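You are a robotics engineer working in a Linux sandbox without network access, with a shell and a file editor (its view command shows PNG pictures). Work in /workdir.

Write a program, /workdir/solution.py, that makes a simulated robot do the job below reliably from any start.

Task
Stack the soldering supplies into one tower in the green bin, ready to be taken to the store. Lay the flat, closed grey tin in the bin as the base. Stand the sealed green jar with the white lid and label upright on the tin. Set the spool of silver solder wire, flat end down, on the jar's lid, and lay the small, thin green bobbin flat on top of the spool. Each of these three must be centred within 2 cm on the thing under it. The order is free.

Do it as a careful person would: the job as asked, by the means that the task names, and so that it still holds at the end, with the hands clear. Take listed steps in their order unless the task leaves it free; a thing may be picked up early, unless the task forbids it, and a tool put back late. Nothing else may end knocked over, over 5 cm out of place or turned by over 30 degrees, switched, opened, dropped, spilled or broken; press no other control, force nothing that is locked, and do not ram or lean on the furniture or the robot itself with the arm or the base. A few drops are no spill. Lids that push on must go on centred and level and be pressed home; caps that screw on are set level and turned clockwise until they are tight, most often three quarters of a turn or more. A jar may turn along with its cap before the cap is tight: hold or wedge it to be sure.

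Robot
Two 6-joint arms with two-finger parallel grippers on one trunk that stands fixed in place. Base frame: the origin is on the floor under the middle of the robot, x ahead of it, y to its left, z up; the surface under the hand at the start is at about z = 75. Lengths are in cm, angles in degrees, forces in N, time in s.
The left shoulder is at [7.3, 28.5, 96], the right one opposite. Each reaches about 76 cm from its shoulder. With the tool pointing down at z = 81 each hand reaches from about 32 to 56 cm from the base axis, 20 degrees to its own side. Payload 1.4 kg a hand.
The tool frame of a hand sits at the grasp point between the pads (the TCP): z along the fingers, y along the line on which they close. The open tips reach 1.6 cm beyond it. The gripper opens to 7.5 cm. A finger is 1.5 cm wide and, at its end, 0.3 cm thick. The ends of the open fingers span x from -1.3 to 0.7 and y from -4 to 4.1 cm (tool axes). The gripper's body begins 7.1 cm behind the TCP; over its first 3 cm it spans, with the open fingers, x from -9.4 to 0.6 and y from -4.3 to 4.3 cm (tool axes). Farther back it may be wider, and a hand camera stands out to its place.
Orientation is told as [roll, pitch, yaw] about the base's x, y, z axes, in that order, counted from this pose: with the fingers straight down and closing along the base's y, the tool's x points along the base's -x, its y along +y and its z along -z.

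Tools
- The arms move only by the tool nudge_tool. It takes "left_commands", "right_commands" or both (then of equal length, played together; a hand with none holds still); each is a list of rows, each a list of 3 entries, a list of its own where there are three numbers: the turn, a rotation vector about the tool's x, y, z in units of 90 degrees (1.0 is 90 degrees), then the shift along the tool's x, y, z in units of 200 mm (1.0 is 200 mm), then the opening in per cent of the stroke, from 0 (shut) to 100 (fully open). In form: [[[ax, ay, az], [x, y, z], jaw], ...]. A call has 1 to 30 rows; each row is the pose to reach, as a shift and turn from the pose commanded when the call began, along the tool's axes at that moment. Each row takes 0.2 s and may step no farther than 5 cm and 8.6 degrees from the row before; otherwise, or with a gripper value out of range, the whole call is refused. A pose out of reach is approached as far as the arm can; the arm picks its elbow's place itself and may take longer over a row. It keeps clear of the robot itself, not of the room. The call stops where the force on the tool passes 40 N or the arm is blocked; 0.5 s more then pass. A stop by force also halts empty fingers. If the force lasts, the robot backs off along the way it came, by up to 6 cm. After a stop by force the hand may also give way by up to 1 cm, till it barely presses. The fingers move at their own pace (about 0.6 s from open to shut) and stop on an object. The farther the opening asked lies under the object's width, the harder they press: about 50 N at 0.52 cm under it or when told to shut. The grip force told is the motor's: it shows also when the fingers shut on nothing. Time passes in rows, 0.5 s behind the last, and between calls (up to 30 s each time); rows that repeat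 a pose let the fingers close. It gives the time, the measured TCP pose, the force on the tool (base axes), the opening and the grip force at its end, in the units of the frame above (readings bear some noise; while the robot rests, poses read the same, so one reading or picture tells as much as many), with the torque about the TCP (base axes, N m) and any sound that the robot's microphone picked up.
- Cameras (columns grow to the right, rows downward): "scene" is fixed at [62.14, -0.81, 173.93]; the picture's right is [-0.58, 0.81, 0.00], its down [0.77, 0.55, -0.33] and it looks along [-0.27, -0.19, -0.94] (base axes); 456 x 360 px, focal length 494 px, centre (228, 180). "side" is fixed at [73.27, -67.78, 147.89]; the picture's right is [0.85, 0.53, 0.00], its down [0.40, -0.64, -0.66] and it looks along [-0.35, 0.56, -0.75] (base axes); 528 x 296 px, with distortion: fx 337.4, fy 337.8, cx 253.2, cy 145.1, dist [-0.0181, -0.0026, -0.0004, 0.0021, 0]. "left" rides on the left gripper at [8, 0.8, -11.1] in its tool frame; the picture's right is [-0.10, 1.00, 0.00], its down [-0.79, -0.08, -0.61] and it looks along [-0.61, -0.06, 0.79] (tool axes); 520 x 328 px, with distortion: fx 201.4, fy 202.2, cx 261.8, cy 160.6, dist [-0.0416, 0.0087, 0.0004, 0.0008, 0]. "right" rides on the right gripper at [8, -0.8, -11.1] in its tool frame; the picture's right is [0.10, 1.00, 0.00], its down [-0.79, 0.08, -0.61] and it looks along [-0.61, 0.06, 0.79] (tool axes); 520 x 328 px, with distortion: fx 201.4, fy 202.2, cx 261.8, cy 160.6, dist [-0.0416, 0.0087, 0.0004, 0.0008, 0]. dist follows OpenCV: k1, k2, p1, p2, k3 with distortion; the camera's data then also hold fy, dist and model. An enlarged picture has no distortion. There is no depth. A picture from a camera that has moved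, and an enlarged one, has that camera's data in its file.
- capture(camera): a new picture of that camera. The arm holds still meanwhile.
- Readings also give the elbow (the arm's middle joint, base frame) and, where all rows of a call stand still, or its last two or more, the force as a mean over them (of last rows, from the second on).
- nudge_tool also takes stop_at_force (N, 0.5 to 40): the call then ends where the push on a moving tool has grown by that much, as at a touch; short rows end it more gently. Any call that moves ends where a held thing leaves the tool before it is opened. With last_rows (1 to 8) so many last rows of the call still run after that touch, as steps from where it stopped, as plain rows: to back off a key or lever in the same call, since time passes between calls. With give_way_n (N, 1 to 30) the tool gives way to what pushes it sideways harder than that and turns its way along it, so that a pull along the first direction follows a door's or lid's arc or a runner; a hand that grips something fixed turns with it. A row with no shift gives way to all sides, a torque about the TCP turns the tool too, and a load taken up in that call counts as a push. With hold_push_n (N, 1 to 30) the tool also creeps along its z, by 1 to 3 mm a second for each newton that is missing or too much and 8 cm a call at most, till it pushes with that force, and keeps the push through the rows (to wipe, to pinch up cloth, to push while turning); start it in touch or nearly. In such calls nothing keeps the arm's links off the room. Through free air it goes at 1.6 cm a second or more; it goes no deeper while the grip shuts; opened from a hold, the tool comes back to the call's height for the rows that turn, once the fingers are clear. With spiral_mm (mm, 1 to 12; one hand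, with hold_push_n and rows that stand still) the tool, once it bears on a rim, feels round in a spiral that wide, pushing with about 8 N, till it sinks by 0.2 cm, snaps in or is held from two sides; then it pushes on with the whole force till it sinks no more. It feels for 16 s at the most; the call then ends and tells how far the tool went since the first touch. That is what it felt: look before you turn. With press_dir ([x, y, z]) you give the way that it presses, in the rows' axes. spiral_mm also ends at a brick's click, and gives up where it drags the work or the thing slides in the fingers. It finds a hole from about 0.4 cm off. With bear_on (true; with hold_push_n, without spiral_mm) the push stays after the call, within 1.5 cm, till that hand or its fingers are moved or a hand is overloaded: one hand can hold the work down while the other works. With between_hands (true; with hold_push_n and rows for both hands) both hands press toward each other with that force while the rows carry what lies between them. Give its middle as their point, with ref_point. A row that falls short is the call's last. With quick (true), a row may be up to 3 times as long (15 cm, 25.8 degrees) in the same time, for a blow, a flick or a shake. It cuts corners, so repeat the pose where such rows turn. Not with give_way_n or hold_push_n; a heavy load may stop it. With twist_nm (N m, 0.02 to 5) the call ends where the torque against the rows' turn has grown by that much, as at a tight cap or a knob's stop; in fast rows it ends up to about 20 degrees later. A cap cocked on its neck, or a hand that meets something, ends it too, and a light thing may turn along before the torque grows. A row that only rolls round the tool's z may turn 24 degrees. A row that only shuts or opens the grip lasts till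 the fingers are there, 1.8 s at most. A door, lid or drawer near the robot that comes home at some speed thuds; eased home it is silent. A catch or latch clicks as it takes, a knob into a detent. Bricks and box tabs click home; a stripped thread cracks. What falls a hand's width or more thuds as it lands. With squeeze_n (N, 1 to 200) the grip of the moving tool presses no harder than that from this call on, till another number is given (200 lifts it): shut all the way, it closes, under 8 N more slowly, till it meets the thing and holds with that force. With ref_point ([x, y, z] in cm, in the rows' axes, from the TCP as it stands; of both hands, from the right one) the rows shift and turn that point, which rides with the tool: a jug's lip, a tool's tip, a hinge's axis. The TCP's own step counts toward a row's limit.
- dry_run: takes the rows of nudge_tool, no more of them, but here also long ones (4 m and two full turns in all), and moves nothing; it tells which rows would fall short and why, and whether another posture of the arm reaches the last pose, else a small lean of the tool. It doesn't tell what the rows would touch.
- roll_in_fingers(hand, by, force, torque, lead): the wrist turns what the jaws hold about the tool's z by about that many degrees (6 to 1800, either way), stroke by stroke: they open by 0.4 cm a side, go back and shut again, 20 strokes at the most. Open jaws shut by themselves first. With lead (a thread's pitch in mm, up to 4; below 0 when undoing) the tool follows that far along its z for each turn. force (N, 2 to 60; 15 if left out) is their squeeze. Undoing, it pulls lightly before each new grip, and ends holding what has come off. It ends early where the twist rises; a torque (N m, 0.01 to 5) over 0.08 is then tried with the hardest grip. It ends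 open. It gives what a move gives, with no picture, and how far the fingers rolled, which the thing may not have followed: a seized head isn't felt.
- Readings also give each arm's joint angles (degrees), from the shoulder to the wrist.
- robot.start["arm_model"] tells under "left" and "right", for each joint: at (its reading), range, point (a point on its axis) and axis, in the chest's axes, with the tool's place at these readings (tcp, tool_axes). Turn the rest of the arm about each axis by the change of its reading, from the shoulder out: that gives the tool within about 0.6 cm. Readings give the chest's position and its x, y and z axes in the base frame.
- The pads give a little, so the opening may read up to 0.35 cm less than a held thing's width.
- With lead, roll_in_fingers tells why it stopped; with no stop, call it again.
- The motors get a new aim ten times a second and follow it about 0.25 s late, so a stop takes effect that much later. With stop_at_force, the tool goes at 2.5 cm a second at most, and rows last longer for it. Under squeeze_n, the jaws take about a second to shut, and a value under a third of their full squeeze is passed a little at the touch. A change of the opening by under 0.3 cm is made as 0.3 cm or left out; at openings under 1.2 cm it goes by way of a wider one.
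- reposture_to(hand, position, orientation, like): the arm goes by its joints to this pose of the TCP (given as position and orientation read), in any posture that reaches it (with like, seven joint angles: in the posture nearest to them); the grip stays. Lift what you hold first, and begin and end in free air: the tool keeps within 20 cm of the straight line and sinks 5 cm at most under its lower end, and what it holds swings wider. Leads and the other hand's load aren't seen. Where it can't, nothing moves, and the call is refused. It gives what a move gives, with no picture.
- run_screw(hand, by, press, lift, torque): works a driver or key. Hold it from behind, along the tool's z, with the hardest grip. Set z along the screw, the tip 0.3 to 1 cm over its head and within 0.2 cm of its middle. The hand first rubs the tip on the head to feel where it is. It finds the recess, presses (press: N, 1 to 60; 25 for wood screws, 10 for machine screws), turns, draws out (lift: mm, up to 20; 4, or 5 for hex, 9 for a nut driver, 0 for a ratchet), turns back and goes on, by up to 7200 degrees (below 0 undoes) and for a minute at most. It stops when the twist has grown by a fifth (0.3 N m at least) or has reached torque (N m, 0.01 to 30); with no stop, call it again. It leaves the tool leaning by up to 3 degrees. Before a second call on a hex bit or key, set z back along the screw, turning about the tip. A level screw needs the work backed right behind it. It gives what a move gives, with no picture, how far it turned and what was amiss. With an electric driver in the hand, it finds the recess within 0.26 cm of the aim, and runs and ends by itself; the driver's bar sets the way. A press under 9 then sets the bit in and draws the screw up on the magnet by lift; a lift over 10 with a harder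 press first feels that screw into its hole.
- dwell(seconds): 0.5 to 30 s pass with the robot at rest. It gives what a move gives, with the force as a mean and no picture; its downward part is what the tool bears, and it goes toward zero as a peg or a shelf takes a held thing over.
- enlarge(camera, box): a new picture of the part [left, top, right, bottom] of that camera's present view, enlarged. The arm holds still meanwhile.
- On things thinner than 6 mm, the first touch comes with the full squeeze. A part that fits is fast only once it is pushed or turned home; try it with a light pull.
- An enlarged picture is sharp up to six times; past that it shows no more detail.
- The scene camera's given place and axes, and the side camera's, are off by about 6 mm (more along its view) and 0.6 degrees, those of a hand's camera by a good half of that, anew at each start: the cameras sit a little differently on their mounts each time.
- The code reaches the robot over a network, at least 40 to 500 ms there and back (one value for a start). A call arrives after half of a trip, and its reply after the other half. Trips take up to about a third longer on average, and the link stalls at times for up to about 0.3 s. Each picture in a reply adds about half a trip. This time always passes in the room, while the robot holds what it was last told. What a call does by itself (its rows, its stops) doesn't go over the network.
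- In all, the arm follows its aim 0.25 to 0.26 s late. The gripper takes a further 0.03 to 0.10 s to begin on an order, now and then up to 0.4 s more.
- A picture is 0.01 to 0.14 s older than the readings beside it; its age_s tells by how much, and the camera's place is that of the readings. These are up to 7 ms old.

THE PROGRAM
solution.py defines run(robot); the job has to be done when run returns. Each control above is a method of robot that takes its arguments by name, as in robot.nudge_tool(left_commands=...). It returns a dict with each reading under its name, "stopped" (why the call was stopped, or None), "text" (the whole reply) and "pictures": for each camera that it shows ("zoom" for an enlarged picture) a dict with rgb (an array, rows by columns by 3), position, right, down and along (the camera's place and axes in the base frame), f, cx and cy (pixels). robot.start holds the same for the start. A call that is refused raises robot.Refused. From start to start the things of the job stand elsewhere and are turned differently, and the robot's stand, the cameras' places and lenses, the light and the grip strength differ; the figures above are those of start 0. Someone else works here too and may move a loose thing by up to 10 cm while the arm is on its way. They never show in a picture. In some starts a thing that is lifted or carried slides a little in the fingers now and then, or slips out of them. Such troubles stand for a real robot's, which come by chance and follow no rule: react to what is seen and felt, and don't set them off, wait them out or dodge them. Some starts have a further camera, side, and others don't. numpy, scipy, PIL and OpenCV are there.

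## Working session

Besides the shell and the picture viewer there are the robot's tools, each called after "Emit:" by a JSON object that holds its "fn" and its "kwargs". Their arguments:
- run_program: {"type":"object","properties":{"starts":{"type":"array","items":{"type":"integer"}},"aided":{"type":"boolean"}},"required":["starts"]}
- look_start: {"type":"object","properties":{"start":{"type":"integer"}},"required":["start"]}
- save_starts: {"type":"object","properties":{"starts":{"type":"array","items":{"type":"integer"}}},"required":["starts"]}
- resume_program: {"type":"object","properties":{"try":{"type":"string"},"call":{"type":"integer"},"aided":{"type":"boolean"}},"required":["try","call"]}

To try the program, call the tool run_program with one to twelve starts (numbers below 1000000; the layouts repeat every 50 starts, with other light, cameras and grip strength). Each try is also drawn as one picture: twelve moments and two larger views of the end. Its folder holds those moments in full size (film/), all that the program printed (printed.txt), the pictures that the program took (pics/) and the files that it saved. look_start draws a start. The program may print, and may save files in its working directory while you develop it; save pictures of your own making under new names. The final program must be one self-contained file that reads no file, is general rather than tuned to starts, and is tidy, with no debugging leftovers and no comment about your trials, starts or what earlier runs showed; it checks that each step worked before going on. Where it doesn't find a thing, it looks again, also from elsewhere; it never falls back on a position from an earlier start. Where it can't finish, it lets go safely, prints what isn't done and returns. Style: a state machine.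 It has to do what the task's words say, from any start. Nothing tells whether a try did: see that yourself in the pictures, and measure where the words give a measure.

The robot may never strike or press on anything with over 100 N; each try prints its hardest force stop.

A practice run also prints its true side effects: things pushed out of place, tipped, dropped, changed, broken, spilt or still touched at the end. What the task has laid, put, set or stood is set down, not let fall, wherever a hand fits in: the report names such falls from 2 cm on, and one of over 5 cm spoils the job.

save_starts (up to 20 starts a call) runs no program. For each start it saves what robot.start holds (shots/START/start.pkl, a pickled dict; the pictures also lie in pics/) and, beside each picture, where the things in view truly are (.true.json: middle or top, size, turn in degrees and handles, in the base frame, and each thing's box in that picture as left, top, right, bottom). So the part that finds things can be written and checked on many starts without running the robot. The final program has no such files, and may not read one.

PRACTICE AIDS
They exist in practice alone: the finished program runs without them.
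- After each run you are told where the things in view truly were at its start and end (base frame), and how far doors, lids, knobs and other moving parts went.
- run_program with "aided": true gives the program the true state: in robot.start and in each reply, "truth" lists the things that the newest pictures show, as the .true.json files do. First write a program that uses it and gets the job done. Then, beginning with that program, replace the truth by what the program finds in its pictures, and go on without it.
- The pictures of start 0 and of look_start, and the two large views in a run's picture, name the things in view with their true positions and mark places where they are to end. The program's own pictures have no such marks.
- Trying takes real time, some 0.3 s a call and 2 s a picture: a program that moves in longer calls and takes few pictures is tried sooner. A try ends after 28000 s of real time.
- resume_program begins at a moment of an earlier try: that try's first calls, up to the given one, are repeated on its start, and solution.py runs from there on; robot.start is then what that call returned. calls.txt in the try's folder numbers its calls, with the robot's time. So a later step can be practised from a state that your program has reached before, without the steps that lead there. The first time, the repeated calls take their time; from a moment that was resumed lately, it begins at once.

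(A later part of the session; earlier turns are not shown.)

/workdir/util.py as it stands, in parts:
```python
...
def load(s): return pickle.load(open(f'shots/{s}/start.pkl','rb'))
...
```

```bash
cd /workdir && sed -E 's/ +/ /g' runs/042_start70038/debug.txt | cut -c1-230 | head -150
```

```text
 #1 l to(1) [26. 50. 95. 35. 5. 0.] err [-0. -0. -0.1] 0.3 lead [-0. -0. -0.1] [-0.2 -0.1 0.7]
 #2 r to(1) [ 26. -50. 95. -35. 5. 0.] err [ 0.1 0.1 -0.1] 0.3 lead [ 0.2 -0.3 -0. ] [-0. -0.4 -0.7]
 #4 look [0. 0. 0.1] [-0.1 0.1 0. ] bin m0.94 s1.0 | tra m0.98 s0.6 | tin m0.96 s1.0 | jar m0.88 s1.0 | spo m0.69 s1.0 | bob m0.95 s1.0
 #4 look [-0.3 -0.4 -0.1] [-0.2 0.2 0.3] bin m0.90 s1.0 | tin m0.92 s1.0 | bob m0.95 s1.0 | spo m0.74 s1.0 | tra m0.80 s1.0 | jar m0.72 s1.0
 #5 l to(1) [ 37.8 19.7 92. -18. 8. 0. ] err [-0. 0. -0.2] 0.1 lead [ 0.2 -0.1 -0. ] [ 0.2 0.1 -0.4]
 #6 look [-0.5 0.1 0. ] [-1.1 2.6 1.5] bin m0.99 s0.7 | tin m0.82 s0.4 | bob m0.96 s0.6 | tra m0.93 s0.4 | jar m0.88 s1.0
 #7 l to(1) [26. 50. 95. 35. 5. 0.] err [-0.1 0.3 -0.1] 0.7 lead [ 0. -0. -0.] [-0.2 0. 0.1]
 #8 r to(1) [34.5 6.1 92. 51.8 20.6 0. ] err [ 0. -0. -0.1] 0.1 lead [-0.2 0.2 -0.3] [-0.2 0.5 0.7]
 #9 look [-1. -0.9 0.2] [ 1.8 1.2 -1.2] bin m0.99 s0.6 | tin m0.97 s1.0 | bob m0.95 s1.0 | spo m0.83 s1.0 | tra m0.92 s0.5 | jar m0.90 s0.8
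[survey -> CHOOSE] t=20 cpu=4 front 24.8 bin[54.5 21.7 75. ] tin[54.4 2.8 75. ] bob[44.5 6.7 75. ] spo[28.4 38.3 75. ] tra[49.3 52. 75. ] jar[36.5 19.9 75. ] mounts [[8.11, 0.8, -10.67], [7.62, -0.57, -10.5]]
right hand, tin: put it down at a better place
[choose -> APPROACH] t=20 cpu=15 cost 7.6 take [54. 2. 77. 55. 34. 0.] leave [45. -4. 77. 9. 34. 0.]
 #10 r to(1) [53.3 1.8 85. 54.6 34. 0. ] err [0. 0.1 0.3] 0.3 lead [ 0.1 -0.2 -0.7] [-0.3 0.4 0.2]
 #11 look [-0.1 -0.5 -0. ] [-0.1 -0.4 0.6] bin m0.87 s0.8 | tin m0.93 s1.0 | bob m0.96 s1.0 | spo m0.91 s0.4 | tra m1.00 s0.4 | jar m0.90 s0.9
 #12 r to(1) [54.2 2.4 80.1 54.5 34. 0. ] err [0. 0. 0.1] 0.2 lead [ 0.1 0.2 -0.5] [ 0.1 -0.4 -0.3]
 #13 r to(1) [54.2 2.4 78.8 54.5 34. 0. ] err [0.4 0.3 0.7] 1.4 lead [-0.4 -0.1 -1.2] [-0.5 0.9 -0. ]
 #14 look [ 0.1 -0.2 -0.1] [ 0.3 -0.2 0. ] bin m0.94 s0.7 | tin m0.96 s1.0 | bob m0.97 s1.0 | jar m0.92 s0.4
 #15 r to(1) [54.1 2.4 78.4 54.5 34. 0. ] err [-0.1 -0.1 -0.6] 0.3 lead [-0.3 0.1 -0.6] [-0.3 0.7 -0. ]
 #16 r to(1) [54.1 2.4 77.3 54.5 34. 0. ] err [-0.1 -0.1 -0. ] 0.6 lead [-0.2 0.1 -0.6] [ 0.1 0.2 -0.1]
 #17 r to(1) [54.1 2.4 76.7 54.5 34. 0. ] err [0.2 0.1 0.3] 0.7 lead [-0.3 -0. -0.9] [-0.3 0.8 -0.1]
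 #18 jaws 0.0 -> 5.41 F31.6 z76.97
 #19 r to(1) [54.3 2.5 80. 54.6 34.5 -0.1] err [-0.1 -0. -0.4] 0.4 lead [0.4 0.4 1.6] [ 1. -1.3 -0. ]
 #20 r to(2) [44.2 -4.6 85. 8.7 34.5 0. ] err [-0.4 -0.2 -0.4] 0.9 lead [0.2 0.1 0.7] [ 0.5 -1. -0.1]
 #21 look [-0.3 0.3 0.2] [ 0. -0.3 -0.1] bin m1.00 s0.9 | bob m0.96 s1.0 | tra? m0.00 s0.2 | HELD m0.98 tilt2
 #22 r to(1) [45.1 -4.1 79.8 8.7 34.8 0. ] err [-0.2 -0.1 -0.2] 0.7 lead [ 0.4 0.1 -0.2] [ 0.4 -0.5 0. ]
 #23 r to(1) [45.1 -4.1 78.3 8.7 34.8 0. ] err [0.2 0.2 0.2] 0.6 lead [ 0.2 -0.1 -0.4] [-0. -0.1 -0.2]
 #24 look [-0.1 -0. 0. ] [0.1 0.1 0.2] bin m1.00 s0.6 | bob m0.97 s1.0 | HELD m0.97 tilt1
 #25 r to(1) [45.1 -4.1 77.8 8.7 34.5 0. ] err [-0.1 -0. -0.3] 0.1 lead [ 0.3 -0.1 -0.1] [-0. -0.2 -0.3]
 #26 r to(1) [45.1 -4.1 77.2 8.7 34.5 0. ] err [-0.1 -0.2 -0. ] 0.5 lead [ 0.4 0.1 -0.1] [ 0.3 -0.6 -0.3]
 #28 down [ 0.11 -0.01 0.24] [-0. 0.1 0.1]
 #29 jaws 6.3 -> 6.30 F0.0 z77.25
 #30 r to(1) [45.3 -4. 80.2 8.7 34.8 0.2] err [0. 0. 0.] 0.1 lead [0.4 0.1 0.8] [ 0.5 -0.7 -0.4]
 #31 r to(1) [44.1 -4.6 85. 8.7 30. 0. ] err [ 0. -0. 0.] 0.4 lead [0.2 0.2 0.8] [ 0.6 -0.3 -0.2]
 #32 look [-0. 0.1 -0. ] [-0.1 -0.1 -0.1] bin m1.00 s0.7 | bob m0.97 s1.0 | tra? m0.00 s0.2 | tin m0.95 s1.0
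[check -> CHOOSE] t=64 cpu=16 tin[45.7 -4. 75. ]
left hand, tin: set it on the tower
[choose -> APPROACH] t=64 cpu=17 cost 2.8 take [45. -4. 77. 9. 20. 0.] leave [ 53. 22. 77. -56. 20. 0.]
 #33 r to(1) [ 26. -50. 95. -35. 5. 0.] err [ 0.1 0.1 -0.3] 0.4 lead [-0.1 -0.2 0.1] [ 0.4 0. -0.2]
 #34 l to(1) [44.6 -3.4 85. 8.8 20. 0. ] err [-0. 0. 0.] 0.1 lead [-0.1 -0.1 -0.4] [0.5 0.2 0.1]
 #35 look [-0.2 -0.6 -0.1] [ 1.2 -1.3 1. ] bin m1.00 s0.7 | bob m0.96 s1.0 | tra? m0.00 s0.1 | tin m0.86 s1.0
 #36 l to(1) [45.3 -4. 80.1 8.6 20. 0. ] err [-0.1 -0.1 -0.1] 0.1 lead [-0.1 0.4 -0.8] [ 0.5 1. -0.2]
 #37 l to(1) [45.3 -4. 78.8 8.6 20. 0. ] err [0. 0. 0.1] 0.2 lead [-0.1 0.3 -0.9] [ 0.6 1.1 -0.3]
 #38 look [ 0. -0.1 -0. ] [ 0.4 -0.1 -0.1] bin m0.97 s0.4 | bob m0.95 s1.0 | tin m0.95 s1.0
 #39 l to(1) [45.3 -3.9 78.4 8.7 20. 0. ] err [-0.1 0.2 -0.5] 0.9 lead [-0. 0.2 -0.4] [-0.1 0.4 -0.2]
 #40 l to(1) [45.3 -3.9 77.3 8.7 20. 0. ] err [-0.1 0. -0.2] 0.2 lead [ 0.1 0.1 -0.2] [ 0. 0.3 -0.1]
 #41 l to(1) [45.3 -3.9 76.7 8.7 20. 0. ] err [-0.2 0. 0.3] 0.3 lead [ 0.3 0.1 -0.5] [ 0. 0. -0.]
 #42 jaws 0.0 -> 5.43 F35.0 z76.99
 #43 l to(1) [45.4 -3.9 80. 8.7 19.8 -0.2] err [-0. 0.1 -0.3] 0.6 lead [ 0.4 -0.2 1.3] [-1.1 -1.2 -0. ]
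 #44 l to(2) [ 51.6 22.1 85. -55.9 19.8 0. ] err [ 0. 0. -0.1] 0.3 lead [ 0.1 0. -0.1] [-0.4 0.1 -0.2]
 #45 look [-0.1 -0. 0.2] [-1.4 -0.9 0.3] bin m0.91 s0.6 | bob m0.95 s0.6 | jar m0.88 s0.5 | HELD m0.97 tilt5
 #46 l to(1) [ 52.7 21.9 85.2 -55.9 18.5 0. ] err [-0.1 -0. -0.1] 0.1 lead [ 0.1 -0.1 -0.1] [ 0.5 0.3 -0.1]
 #47 l to(1) [ 52.7 21.9 83.7 -55.9 18.5 0. ] err [ 0.2 -0. 0.4] 0.2 lead [-0.2 -0. -0.6] [ 0.3 0.4 -0. ]
 #48 look [0. 0.1 0.1] [ 0.2 -0. 0. ] bin m0.87 s0.6 | bob m0.97 s0.5 | jar m0.89 s0.4 | HELD m0.94 tilt2
 #49 l to(1) [ 52.6 21.8 83.3 -55.9 18. 0. ] err [-0.1 0.1 -0.3] 0.2 lead [-0. -0.2 -0.2] [0.3 0.2 0.1]
 #50 l to(1) [ 52.6 21.8 79.1 -55.9 18. 0. ] err [ 0.2 -0. 0.3] 0.2 lead [-0.2 -0.1 -0.6] [0.4 0.3 0.2]
 #51 l to(1) [ 52.6 21.8 77.9 -55.9 18. 0. ] err [-0. -0.1 -0. ] 0.4 lead [-0.2 -0.1 -0.6] [ 0.2 0.5 -0.1]
 #54 down [ 0.02 -0.09 -0.06] [ 0.2 -0. 0.4]
 #55 jaws 6.3 -> 6.33 F0.0 z77.54
 #56 l to(1) [ 52.6 21.8 80.4 -55.7 17.9 0.4] err [-0. 0.1 -0.1] 0.4 lead [ 0.4 -0.1 1. ] [-0.1 -1.3 -0.1]
 #57 l to(1) [ 51.6 22.2 88.2 -55.9 20. 0. ] err [-0.1 -0. -0.2] 0.6 lead [0.3 0. 1.1] [-0.7 -1.4 -0.3]
 #58 look [-0. -0.1 -0.1] [ 0.1 0.3 -0.2] bin m0.90 s0.7 | bob m0.96 s0.7 | jar m0.90 s0.5 | tin m0.83 s1.0
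[check -> CHOOSE] t=110 cpu=19 tin[52.9 21.7 75.4]
left hand, jar: set it on the tower
[choose -> APPROACH] t=110 cpu=19 cost 0.0 take [ 36. 20. 78. -17. 20. 0.] leave [53. 22. 80. -9. 20. 0.]
 #59 l to(1) [ 35.2 20.3 87. -16.9 20. 0. ] err [-0. 0. -0.1] 0.3 lead [-0. -0.1 0.2] [ 0. -0.8 0.5]
 #60 look [ 0.1 0.3 -0.2] [ 0.2 0.1 -0. ] bin m0.92 s0.6 | bob m0.93 s0.4 | tra? m0.47 s0.5 | jar m0.85 s1.0 | tin m0.96 s0.5
 #61 l to(1) [ 36.1 20. 85. -16.9 20. 0. ] err [-0.3 0. -0.3] 0.6 lead [-0. 0. -0.3] [0.5 0.2 0.2]
 #62 l to(1) [ 36.1 20. 83.7 -16.9 20. 0. ] err [ 0. -0. 0.1] 0.1 lead [-0.1 0.1 -0.4] [0.4 0.1 0.2]
 #63 look [ 0. -0. 0.] [-0. -0.1 0. ] bin m0.94 s0.6 | bob m0.93 s0.2 | tra? m0.48 s0.5 | jar m0.89 s1.0 | tin m0.96 s0.2
 #64 l to(1) [ 36.1 20. 83.3 -16.9 20. 0. ] err [ 0. -0. 0.] 0.3 lead [-0.1 0.1 -0.4] [0.4 0.4 0.1]
 #65 l to(1) [ 36.1 20. 79. -16.9 20. 0. ] err [ 0. -0.1 -0. ] 0.2 lead [-0.1 0.1 -0.4] [0.4 0.6 0.1]
 #66 l to(1) [ 36.1 20. 78.4 -16.9 20. 0. ] err [-0.1 0.1 -0.2] 0.8 lead [ 0. 0. -0.2] [ 0.1 -0.1 -0.1]
 #67 jaws 0.0 -> 5.96 F32.7 z78.27
 TEXT / left joints allow a turn about the tool's z of: [120.0, -120.0] / chest position: [0.0, 0.0, 96.01] / chest axes: [[1.0, 0.0, 0.0], [0.0, 1.0, 0.0], [0.0, 0.0, 1.0]] / stopped in row 7 (left hand): the held thing left the 
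GRASP: the left arm stopped in row 7 (left hand): the held thing left the tool; the commanded pose is now the measured one
 #70 l to(1) [ 37.8 19.8 84.4 -16.5 23.5 0.7] err [ 0.2 -0.1 -0. ] 0.7 lead [ 1.8 -0.6 2.1] [-1.3 -4.3 -0.1]
 #71 look [-0.1 -0. -0.1] [ 0.1 0.2 -0.2] bin m0.93 s0.4 | bob m0.96 s1.0 | tra? m0.42 s0.4 | tin? m0.48 s0.1 | HELD m0.30 tilt5
 #72 l to(2) [51.7 22. 86.3 -9.1 19.6 0. ] err [ 0. 0.2 -0. ] 0.4 lead [ 1.4 -0.5 1.8] [-0.2 -3.5 -0. ]
 #73 look [ 0.1 -0.1 0.1] [-0.5 0. 0.2] bin? m0.45 s0.5 | bob m0.97 s0.9 | tra? m0.42 s0.2 | tin? m0.37 s0.8 | HELD m0.17 tilt0
 #75 look [ 0.2 0.2 -0.1] [ 0. -0.1 0.4] bin m0.96 s0.4 | bob m0.95 s1.0 | tra m1.00 s0.4 | tin? m0.46 s0.5
 #75 look [-0.2 0.2 -0.2] [-0.3 0. 0.4] bin m0.94 s0.7 | bob m0.95 s1.0 | spo m0.74 s1.0 | tra m1.00 s0.4 | tin m0.86 s0.8
CARRY: the bin is not where it was expected
 #77 l to(1) [51.8 22.1 88.4 -8.6 19.9 -0.6] err [ 0.2 0.1 -0.2] 0.2 lead [ 1.4 -0.4 3.2] [-0.5 -5.4 0.1]
 #78 look [-0.1 0. -0.1] [0.1 0.2 0.1] bin m0.77 s0.4 | bob m0.98 s0.8 | tra? m0.00 s0.2 | tin? m0.75 s0.1 | HELD m0.22 tilt1
 #79 l to(1) [41.5 24.2 87. -8.5 19.6 0. ] err [0.3 0. 0. ] 0.8 lead [1.1 0.1 1.7] [-0. -4. -0.4]
 #80 look [-0. 0. 0.1] [ 0.1 -0. -0.1] bin? m0.00 s0.1 | bob m0.96 s1.0 | tra m0.79 s0.4 | HELD m0.13 tilt1
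 #81 l to(1) [42.5 24.1 81.2 -8.5 19.6 0. ] err [ 0.2 -0.1 1.1] 1.2 lead [ 1. -0.1 -0.4] [-0.1 -1.8 -0.3]
 #82 l to(1) [42.5 24.1 79.7 -8.5 19.6 0. ] err [ 0.3 -0.1 2.4] 0.8 lead [ 0.8 -0.1 -2.9] [ 0.3 -1. -0.3]
SET_DOWN: something holds the left hand up
 #84 l to(1) [42.8 24. 84.1 -8.5 20.4 -0.1] err [ 0.4 -0. 0. ] 0.5 lead [ 1.5 -0.2 2.2] [-0.3 -4.4 -0.3]
 #85 look [-0. 0.1 0. ] [0.2 0.1 0.1] bin m0.88 s0.3 | bob m0.97 s1.0 | tra m0.83 s0.5 | HELD m0.14 tilt1
 #86 l to(1) [41.5 24.1 87. 15.5 19.6 0. ] err [ 0.3 0. -0.1] 0.5 lead [ 1.4 -0.3 2.2] [-0.5 -4.3 0.4]
 #87 look [-0.1 -0. 0.1] [ 0.2 -0. 0.3] bin m1.00 s0.2 | bob m0.97 s1.0 | tra m0.89 s0.8 | HELD m0.23 tilt0
 #88 l to(1) [42.5 23.9 81.2 15.5 19.6 0. ] err [ 0.5 -0. 1.2] 1.6 lead [ 0.7 -0.1 -0.5] [-0.4 -1.2 0. ]
 #89 l to(1) [42.5 23.9 79.7 15.5 19.6 0. ] err [ 0.8 -0.1 2.2] 1.8 lead [-0.1 0. -2.8] [-0.3 0.6 0.2]
SET_DOWN: something holds the left hand up
 #91 l to(1) [43.3 23.8 83.9 15.2 21.4 -0.6] err [ 0.3 -0. -0. ] 0.6 lead [ 1.6 -0.3 2.3] [-0.8 -4.5 0.1]
 #92 look [-0. -0.1 0. ] [ 0.1 0.1 -0.2] bin m1.00 s0.3 | bob m0.96 s1.0 | tra m0.79 s0.6 | HELD m0.18 tilt2
 #93 l to(1) [ 41.5 24.3 87. -32.3 19.6 0. ] err [ 0.3 -0. -0.1] 0.8 lead [ 1.4 -0.2 2.2] [-0.6 -4.2 -0.7]
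 #94 look [0. 0. 0.] [0.2 0. 0.4] bin m0.91 s0.4 | bob m0.97 s1.0 | tra? m0.00 s0.1 | tin m1.00 s0.2 | HELD m0.36 tilt1
 #95 l to(1) [ 42.5 24.2 81.2 -32.3 19.6 0. ] err [-0.1 0. 0.9] 0.6 lead [ 1.3 -0.3 -0.2] [-0.3 -2.6 -0.8]
 #96 l to(1) [ 42.5 24.2 79.7 -32.3 19.6 0. ] err [-0. -0. 2.2] 0.3 lead [ 1.4 -0.3 -2.4] [-0. -2.6 -0.9]
SET_DOWN: something holds the left hand up
 #98 l to(1) [ 42.5 24.1 83.9 -32.2 19.7 -0.3] err [ 0.4 0. -0. ] 0.5 lead [ 1.5 -0.3 2.2] [-0.3 -4.4 -0.4]
 #99 look [0. 0.1 0. ] [ 0.1 -0. 0.2] bin m0.84 s0.4 | bob m0.95 s1.0 | tra? m0.00 s0.1 | HELD m0.14 tilt1
 #100 l to(1) [41.5 24. 87. 15.8 19.6 0. ] err [0.4 0.1 0.1] 0.8 lead [ 1.3 -0.4 2. ] [-0.3 -4. -0. ]
 #101 look [-0. -0.1 -0.1] [-0.3 -0.2 -0.2] bin m1.00 s0.2 | bob m0.97 s1.0 | tra m0.88 s0.8 | HELD m0.26 tilt1
 #102 l to(1) [42.5 23.9 81.2 15.8 19.6 0. ] err [-0. 0.1 0.8] 0.7 lead [ 1.2 -0.2 -0.1] [ 0.1 -2.2 0.1]
 #103 l to(1) [42.5 23.9 79.7 15.8 19.6 0. ] err [0. 0. 2.2] 0.5 lead [ 1.2 -0.3 -2.3] [ 0. -1.7 0.1]
SET_DOWN: something holds the left hand up
 #105 l to(1) [42.5 24. 83.8 15.8 20.1 -0. ] err [ 0.5 -0. 0. ] 0.7 lead [ 1.4 -0.3 2.1] [-0.4 -4.1 -0.1]
 #106 look [0. 0. 0.] [ 0.1 0.1 -0. ] bin m1.00 s0.3 | bob m0.97 s1.0 | tra m0.80 s0.6 | HELD m0.21 tilt1
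 #107 l to(1) [ 41.5 24.3 87. -32.4 19.6 0. ] err [0.4 0. 0.1] 0.6 lead [ 1.3 -0.2 2.1] [-0.8 -4.1 -0.2]
 #108 look [-0. -0.1 0.1] [0.1 0.1 0.1] bin m0.89 s0.4 | bob m0.97 s1.0 | tra? m0.67 s0.2 | tin m0.96 s0.2 | HELD m0.38 tilt1
 #109 l to(1) [ 42.5 24.2 81.2 -32.4 19.6 0. ] err [ 0.4 -0.1 1. ] 1.4 lead [ 0.8 -0.2 -0.3] [-0.3 -1.5 -0.2]
 #110 l to(1) [ 42.5 24.2 79.7 -32.4 19.6 0. ] err [ 0.4 -0.2 2.3] 1.4 lead [ 0.4 -0. -2.6] [ 0.4 -0.3 -0.1]
SET_DOWN: something holds the left hand up
 #112 l to(1) [ 43. 24. 84. -32.4 21.1 0.1] err [ 0.4 0. -0. ] 0.8 lead [ 1.5 -0.3 2.2] [-0.4 -4.2 -0.3]
 #113 look [-0. 0.1 -0. ] [ 0.1 -0. 0.2] bin m0.87 s0.4 | bob m0.95 s1.0 | tra? m0.00 s0.1 | HELD m0.25 tilt2
 #114 l to(1) [41.5 24.1 87. 15.6 19.6 0. ] err [0.5 0. 0. ] 0.7 lead [ 1.2 -0.3 2.1] [-0.4 -4. 0.2]
 #115 look [ 0. -0.2 -0.1] [-0.3 -0.2 -0.3] bin m1.00 s0.2 | bob m0.97 s1.0 | tra m0.88 s0.7 | HELD m0.27 tilt1
 #116 l to(1) [42.5 23.9 81.2 15.6 19.6 0. ] err [0.2 0. 0.9] 0.7 lead [ 1. -0.2 -0.1] [ 0. -2.2 0.3]
 #117 l to(1) [42.5 23.9 79.7 15.6 19.6 0. ] err [ 0.1 -0.1 2.2] 0.7 lead [ 0.9 -0.1 -2.3] [ 0. -1.6 0.4]
SET_DOWN: something holds the left hand up
 #119 l to(1) [42.6 23.8 83.8 15.5 20.2 -0.2] err [0.5 0. 0. ] 0.6 lead [ 1.4 -0.3 2.1] [-0.3 -4.2 0.1]
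 #120 look [-0. 0. 0.] [ 0.1 0.1 -0.1] bin m0.96 s0.3 | bob m0.97 s1.0 | tra m0.80 s0.6 | HELD m0.17 tilt1
 #121 l to(1) [ 41.5 24.3 87. -32.4 19.6 0. ] err [ 0.3 -0. -0. ] 0.8 lead [ 1.5 -0.2 2.2] [-0.4 -4.2 -0.2]
 #122 look [ 0. -0. 0.1] [0.1 0. 0.2] bin m0.82 s0.4 | bob m0.97 s1.0 | tra? m0.67 s0.2 | tin m1.00 s0.2 | HELD m0.38 tilt1
 #123 l to(1) [ 42.5 24.2 81.2 -32.4 19.6 0. ] err [ 0.4 -0.1 1. ] 1.3 lead [ 0.8 -0.1 -0.3] [ 0.3 -1.7 -0.3]
 #124 l to(1) [ 42.5 24.2 79.7 -32.4 19.6 0. ] err [ 0.4 -0.2 2.3] 1.2 lead [ 0.4 0. -2.6] [ 0.4 -0.5 -0.1]
SET_DOWN: something holds the left hand up
 #126 l to(1) [ 43. 24. 84. -32.5 20.8 0.5] err [ 0.4 -0. -0. ] 0.9 lead [ 1.5 -0.2 2.3] [-0.2 -4.1 -0.2]
 #127 look [-0. 0.1 -0. ] [0.1 0. 0.2] bin m0.82 s0.4 | bob m0.95 s1.0 | tra? m0.00 s0.1 | HELD m0.28 tilt2
 #128 l to(1) [41.5 24.1 87. 15.6 19.6 0. ] err [ 0.4 0.1 -0.1] 0.6 lead [ 1.3 -0.3 2.2] [-0.2 -4.2 0.2]
 #129 look [ 0. -0.1 -0.1] [-0.3 -0.1 -0.3] bin m0.97 s0.2 | bob m0.97 s1.0 | tra m0.88 s0.7 | HELD m0.27 tilt1
 #130 l to(1) [42.5 23.9 81.2 15.6 19.6 0. ] err [ 0.5 -0.1 0.9] 1.6 lead [ 0.7 -0.1 -0.2] [ 0.4 -1.4 0.2]
 #131 l to(1) [42.5 23.9 79.7 15.6 19.6 0. ] err [ 0.5 -0.1 2.2] 1.3 lead [ 0.2 0. -2.4] [ 0.7 -0.1 0.2]
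SET_DOWN: something holds the left hand up
 #133 l to(1) [43. 23.8 83.9 15.6 20.8 -0.6] err [ 0.4 0. -0.1] 0.8 lead [ 1.5 -0.3 2.3] [-0.5 -4.1 -0. ]
 #134 look [-0. 0.1 0.1] [0.1 0.1 0.1] bin m0.98 s0.3 | bob m0.96 s1.0 | tra m0.81 s0.6 | HELD m0.21 tilt2
 #135 l to(1) [ 41.5 24.3 87. -32.5 19.6 0. ] err [ 0.4 -0.1 -0. ] 0.8 lead [ 1.3 -0.1 2.2] [-0.7 -4. -0.4]
 #136 look [-0. -0.1 0.1] [0.2 0.1 0.1] bin m0.80 s0.4 | bob m0.97 s1.0 | tra? m0.00 s0.1 | tin m1.00 s0.2 | HELD m0.29 tilt1
 #137 l to(1) [ 42.5 24.2 81.2 -32.5 19.6 0. ] err [ 0.1 -0. 1. ] 0.8 lead [ 1.2 -0.1 -0.2] [-0.2 -2.3 -0.5]
 #138 l to(1) [ 42.5 24.2 79.7 -32.5 19.6 0. ] err [ 0.2 -0. 2.3] 0.9 lead [ 1. -0.1 -2.5] [ 0.6 -2. -0.5]
SET_DOWN: something holds the left hand up
 #140 l to(1) [ 42.7 24.1 83.9 -32.4 20.4 -0.5] err [ 0.4 -0.1 -0.1] 0.6 lead [ 1.5 -0.2 2.2] [-0.3 -4.3 -0.3]
 #141 look [ 0. 0.1 -0. ] [0. 0. 0.2] bin m0.85 s0.4 | bob m0.95 s1.0 | tra? m0.00 s0.1 | HELD m0.13 tilt1
 #142 l to(1) [41.5 24.1 87. 15.6 19.6 0. ] err [0.4 0.1 0. ] 0.9 lead [ 1.3 -0.3 2.1] [-0.2 -3.9 0.2]
 #143 look [-0. -0.1 -0.2] [-0.3 -0.2 -0.4] bin m0.98 s0.2 | bob m0.97 s1.0 | tra m0.89 s0.7 | HELD m0.30 tilt1
 #144 l to(1) [42.5 23.9 81.2 15.6 19.6 0. ] err [ 0.3 -0. 0.9] 1.1 lead [ 0.9 -0.2 -0.2] [ 0.1 -1.8 0.1]
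```

View /workdir/runs/042_start70038/film.png

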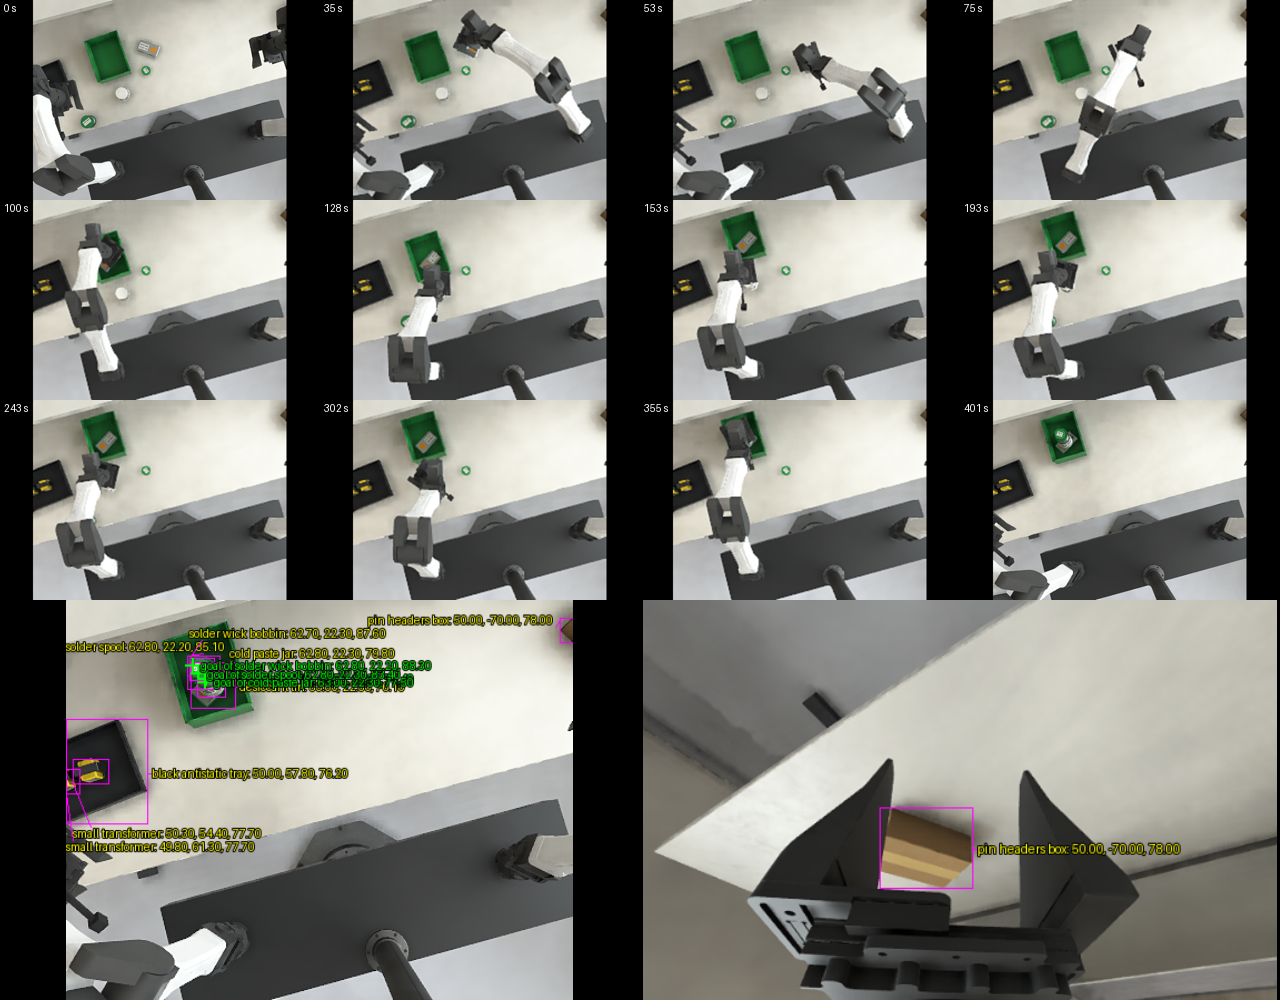

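```bash
cd /workdir && cat rshow.py; python3 - <<'E'
import pickle
log,obs=pickle.load(open('runs/042_start70038/log.pkl','rb'))
for i in range(66,84):
    k,kw,o=log[i]
    print(i,k,o.get('t'),o.get('left_position'),o.get('left_width'),o.get('left_finger_force'),o.get('left_wrist_force'),o.get('stopped'), [l for l in o['text'].split('\n') if 'sound' in l or 'thud' in l or 'heard' in l])
E
python3 rshow.py 042_start70038 63 71 73 80
```

```text
"""rshow.py RUN call...: replays with current code, draws what was fitted"""
import sys,os
exec(open('replay.py').read().replace("if __name__","if 0 and __name__"))
import cv2
def draw(view,rgb,bodies,k=2,text=''):
    im=cv2.resize(rgb[:,:,::-1],None,fx=k,fy=k,interpolation=cv2.INTER_CUBIC)
    m=cv2.resize(view.clear,None,fx=k,fy=k)<0.5; im[m]=im[m]*0.7+np.array([70,0,0])
    for b in bodies:
        e=view.visible_edges(b,bodies)
        if len(e):
            for p in view.project(e[:,:3]): cv2.circle(im,tuple((((p+.5)*k-.5)*16).astype(int)),16,(0,0,255),-1,cv2.LINE_AA,4)
    return im
ns=list(map(int,sys.argv[2:]));j=replay(sys.argv[1],max(ns),True);log=_R.log
S={s.name:s for s in [*LOOSE,BIN,TRAY]}
ims=[];K=float(os.environ.get('K',1.5 if len(sys.argv)<7 else 1.1))
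for n in ns:
    pic=list(log[n][2]['pictures'].values())[0];v=View(pic);B=[]
    for o in _OBS:
        if o[0]==n:
            v.pose=o[1];v.clear=np.unpackbits(o[2])[:v.clear.size].reshape(v.clear.shape).astype(np.float32);B=[Body(S[a],p) for a,p,c in o[3]]
    im=draw(v,pic['rgb'],B,K)
    if 'CROP' in os.environ: x0,y0,x1,y1=(np.array(eval(os.environ['CROP']))*K).astype(int);im=im[y0:y1,x0:x1].copy()
    cv2.putText(im,str(n),(5,22),0,0.7,(255,0,255),2);ims.append(im)
cv2.imwrite('pics/a.png',tile(ims,int(os.environ.get('N',1 if len(ims)==1 else 2 if len(ims)<5 else 3))))
66 nudge_tool 121.3 [36.8, 20.39, 78.55] 7.5 0.1 [-1.0, 0.8, 1.7] None []
67 nudge_tool 123.2 [36.89, 20.37, 78.55] 5.96 32.7 [-1.9, 1.0, 0.4] None []
68 nudge_tool 125.9 [38.58, 20.11, 82.71] 4.99 37.9 [0.5, -0.4, 0.1] stopped in row 7 (left hand): the held thing left the tool; the commanded pose is now the measured one []
69 dwell 128.2 [38.58, 20.11, 82.71] 4.99 33.2 [-0.4, -0.6, 0.0] None []
70 nudge_tool 130.3 [38.8, 20.04, 84.68] 4.99 32.4 [0.0, 0.0, -8.4] None []
71 capture None None None None None None []
72 nudge_tool 134.2 [52.64, 22.6, 86.75] 4.99 32.7 [-8.1, 2.9, -5.7] None []
73 capture None None None None None None []
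74 capture None None None None None None []
75 capture None None None None None None []
76 dwell 139.7 [52.64, 22.6, 86.76] 4.97 32.1 [-5.8, 1.7, -6.0] None []
77 nudge_tool 141.5 [52.86, 22.67, 88.54] 4.97 31.9 [9.3, -1.6, -6.5] None []
78 capture None None None None None None []
79 nudge_tool 144.5 [42.77, 24.76, 87.5] 4.97 32.3 [4.9, -1.8, -5.4] None []
80 capture None None None None None None []
81 nudge_tool 147.1 [43.75, 24.53, 82.63] 4.97 32.2 [-4.7, 1.1, 3.4] None []
82 nudge_tool 148.8 [43.81, 24.53, 82.43] 4.97 30.8 [-9.4, 1.6, 21.6] None []
83 dwell 151.1 [43.81, 24.54, 82.42] 4.97 31.5 [-10.9, 1.3, 19.7] None []Traceback (most recent call last):
  File "/workdir/rshow.py", line 13, in <module>
    ns=list(map(int,sys.argv[2:]));j=replay(sys.argv[1],max(ns),True);log=_R.log
                                     ~~~~~~^^^^^^^^^^^^^^^^^^^^^^^^^^
  File "<string>", line 22, in replay
  File "<string>", line 12, in __init__
  File "/workdir/util.py", line 32, in rundir
    a,_,b=str(r).partition('/');return glob.glob('/workdir/runs/%03d_start%s'%(int(a),b or '*'))[0]
                                                                               ~~~^^^
ValueError: invalid literal for int() with base 10: '042_start70038'
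```

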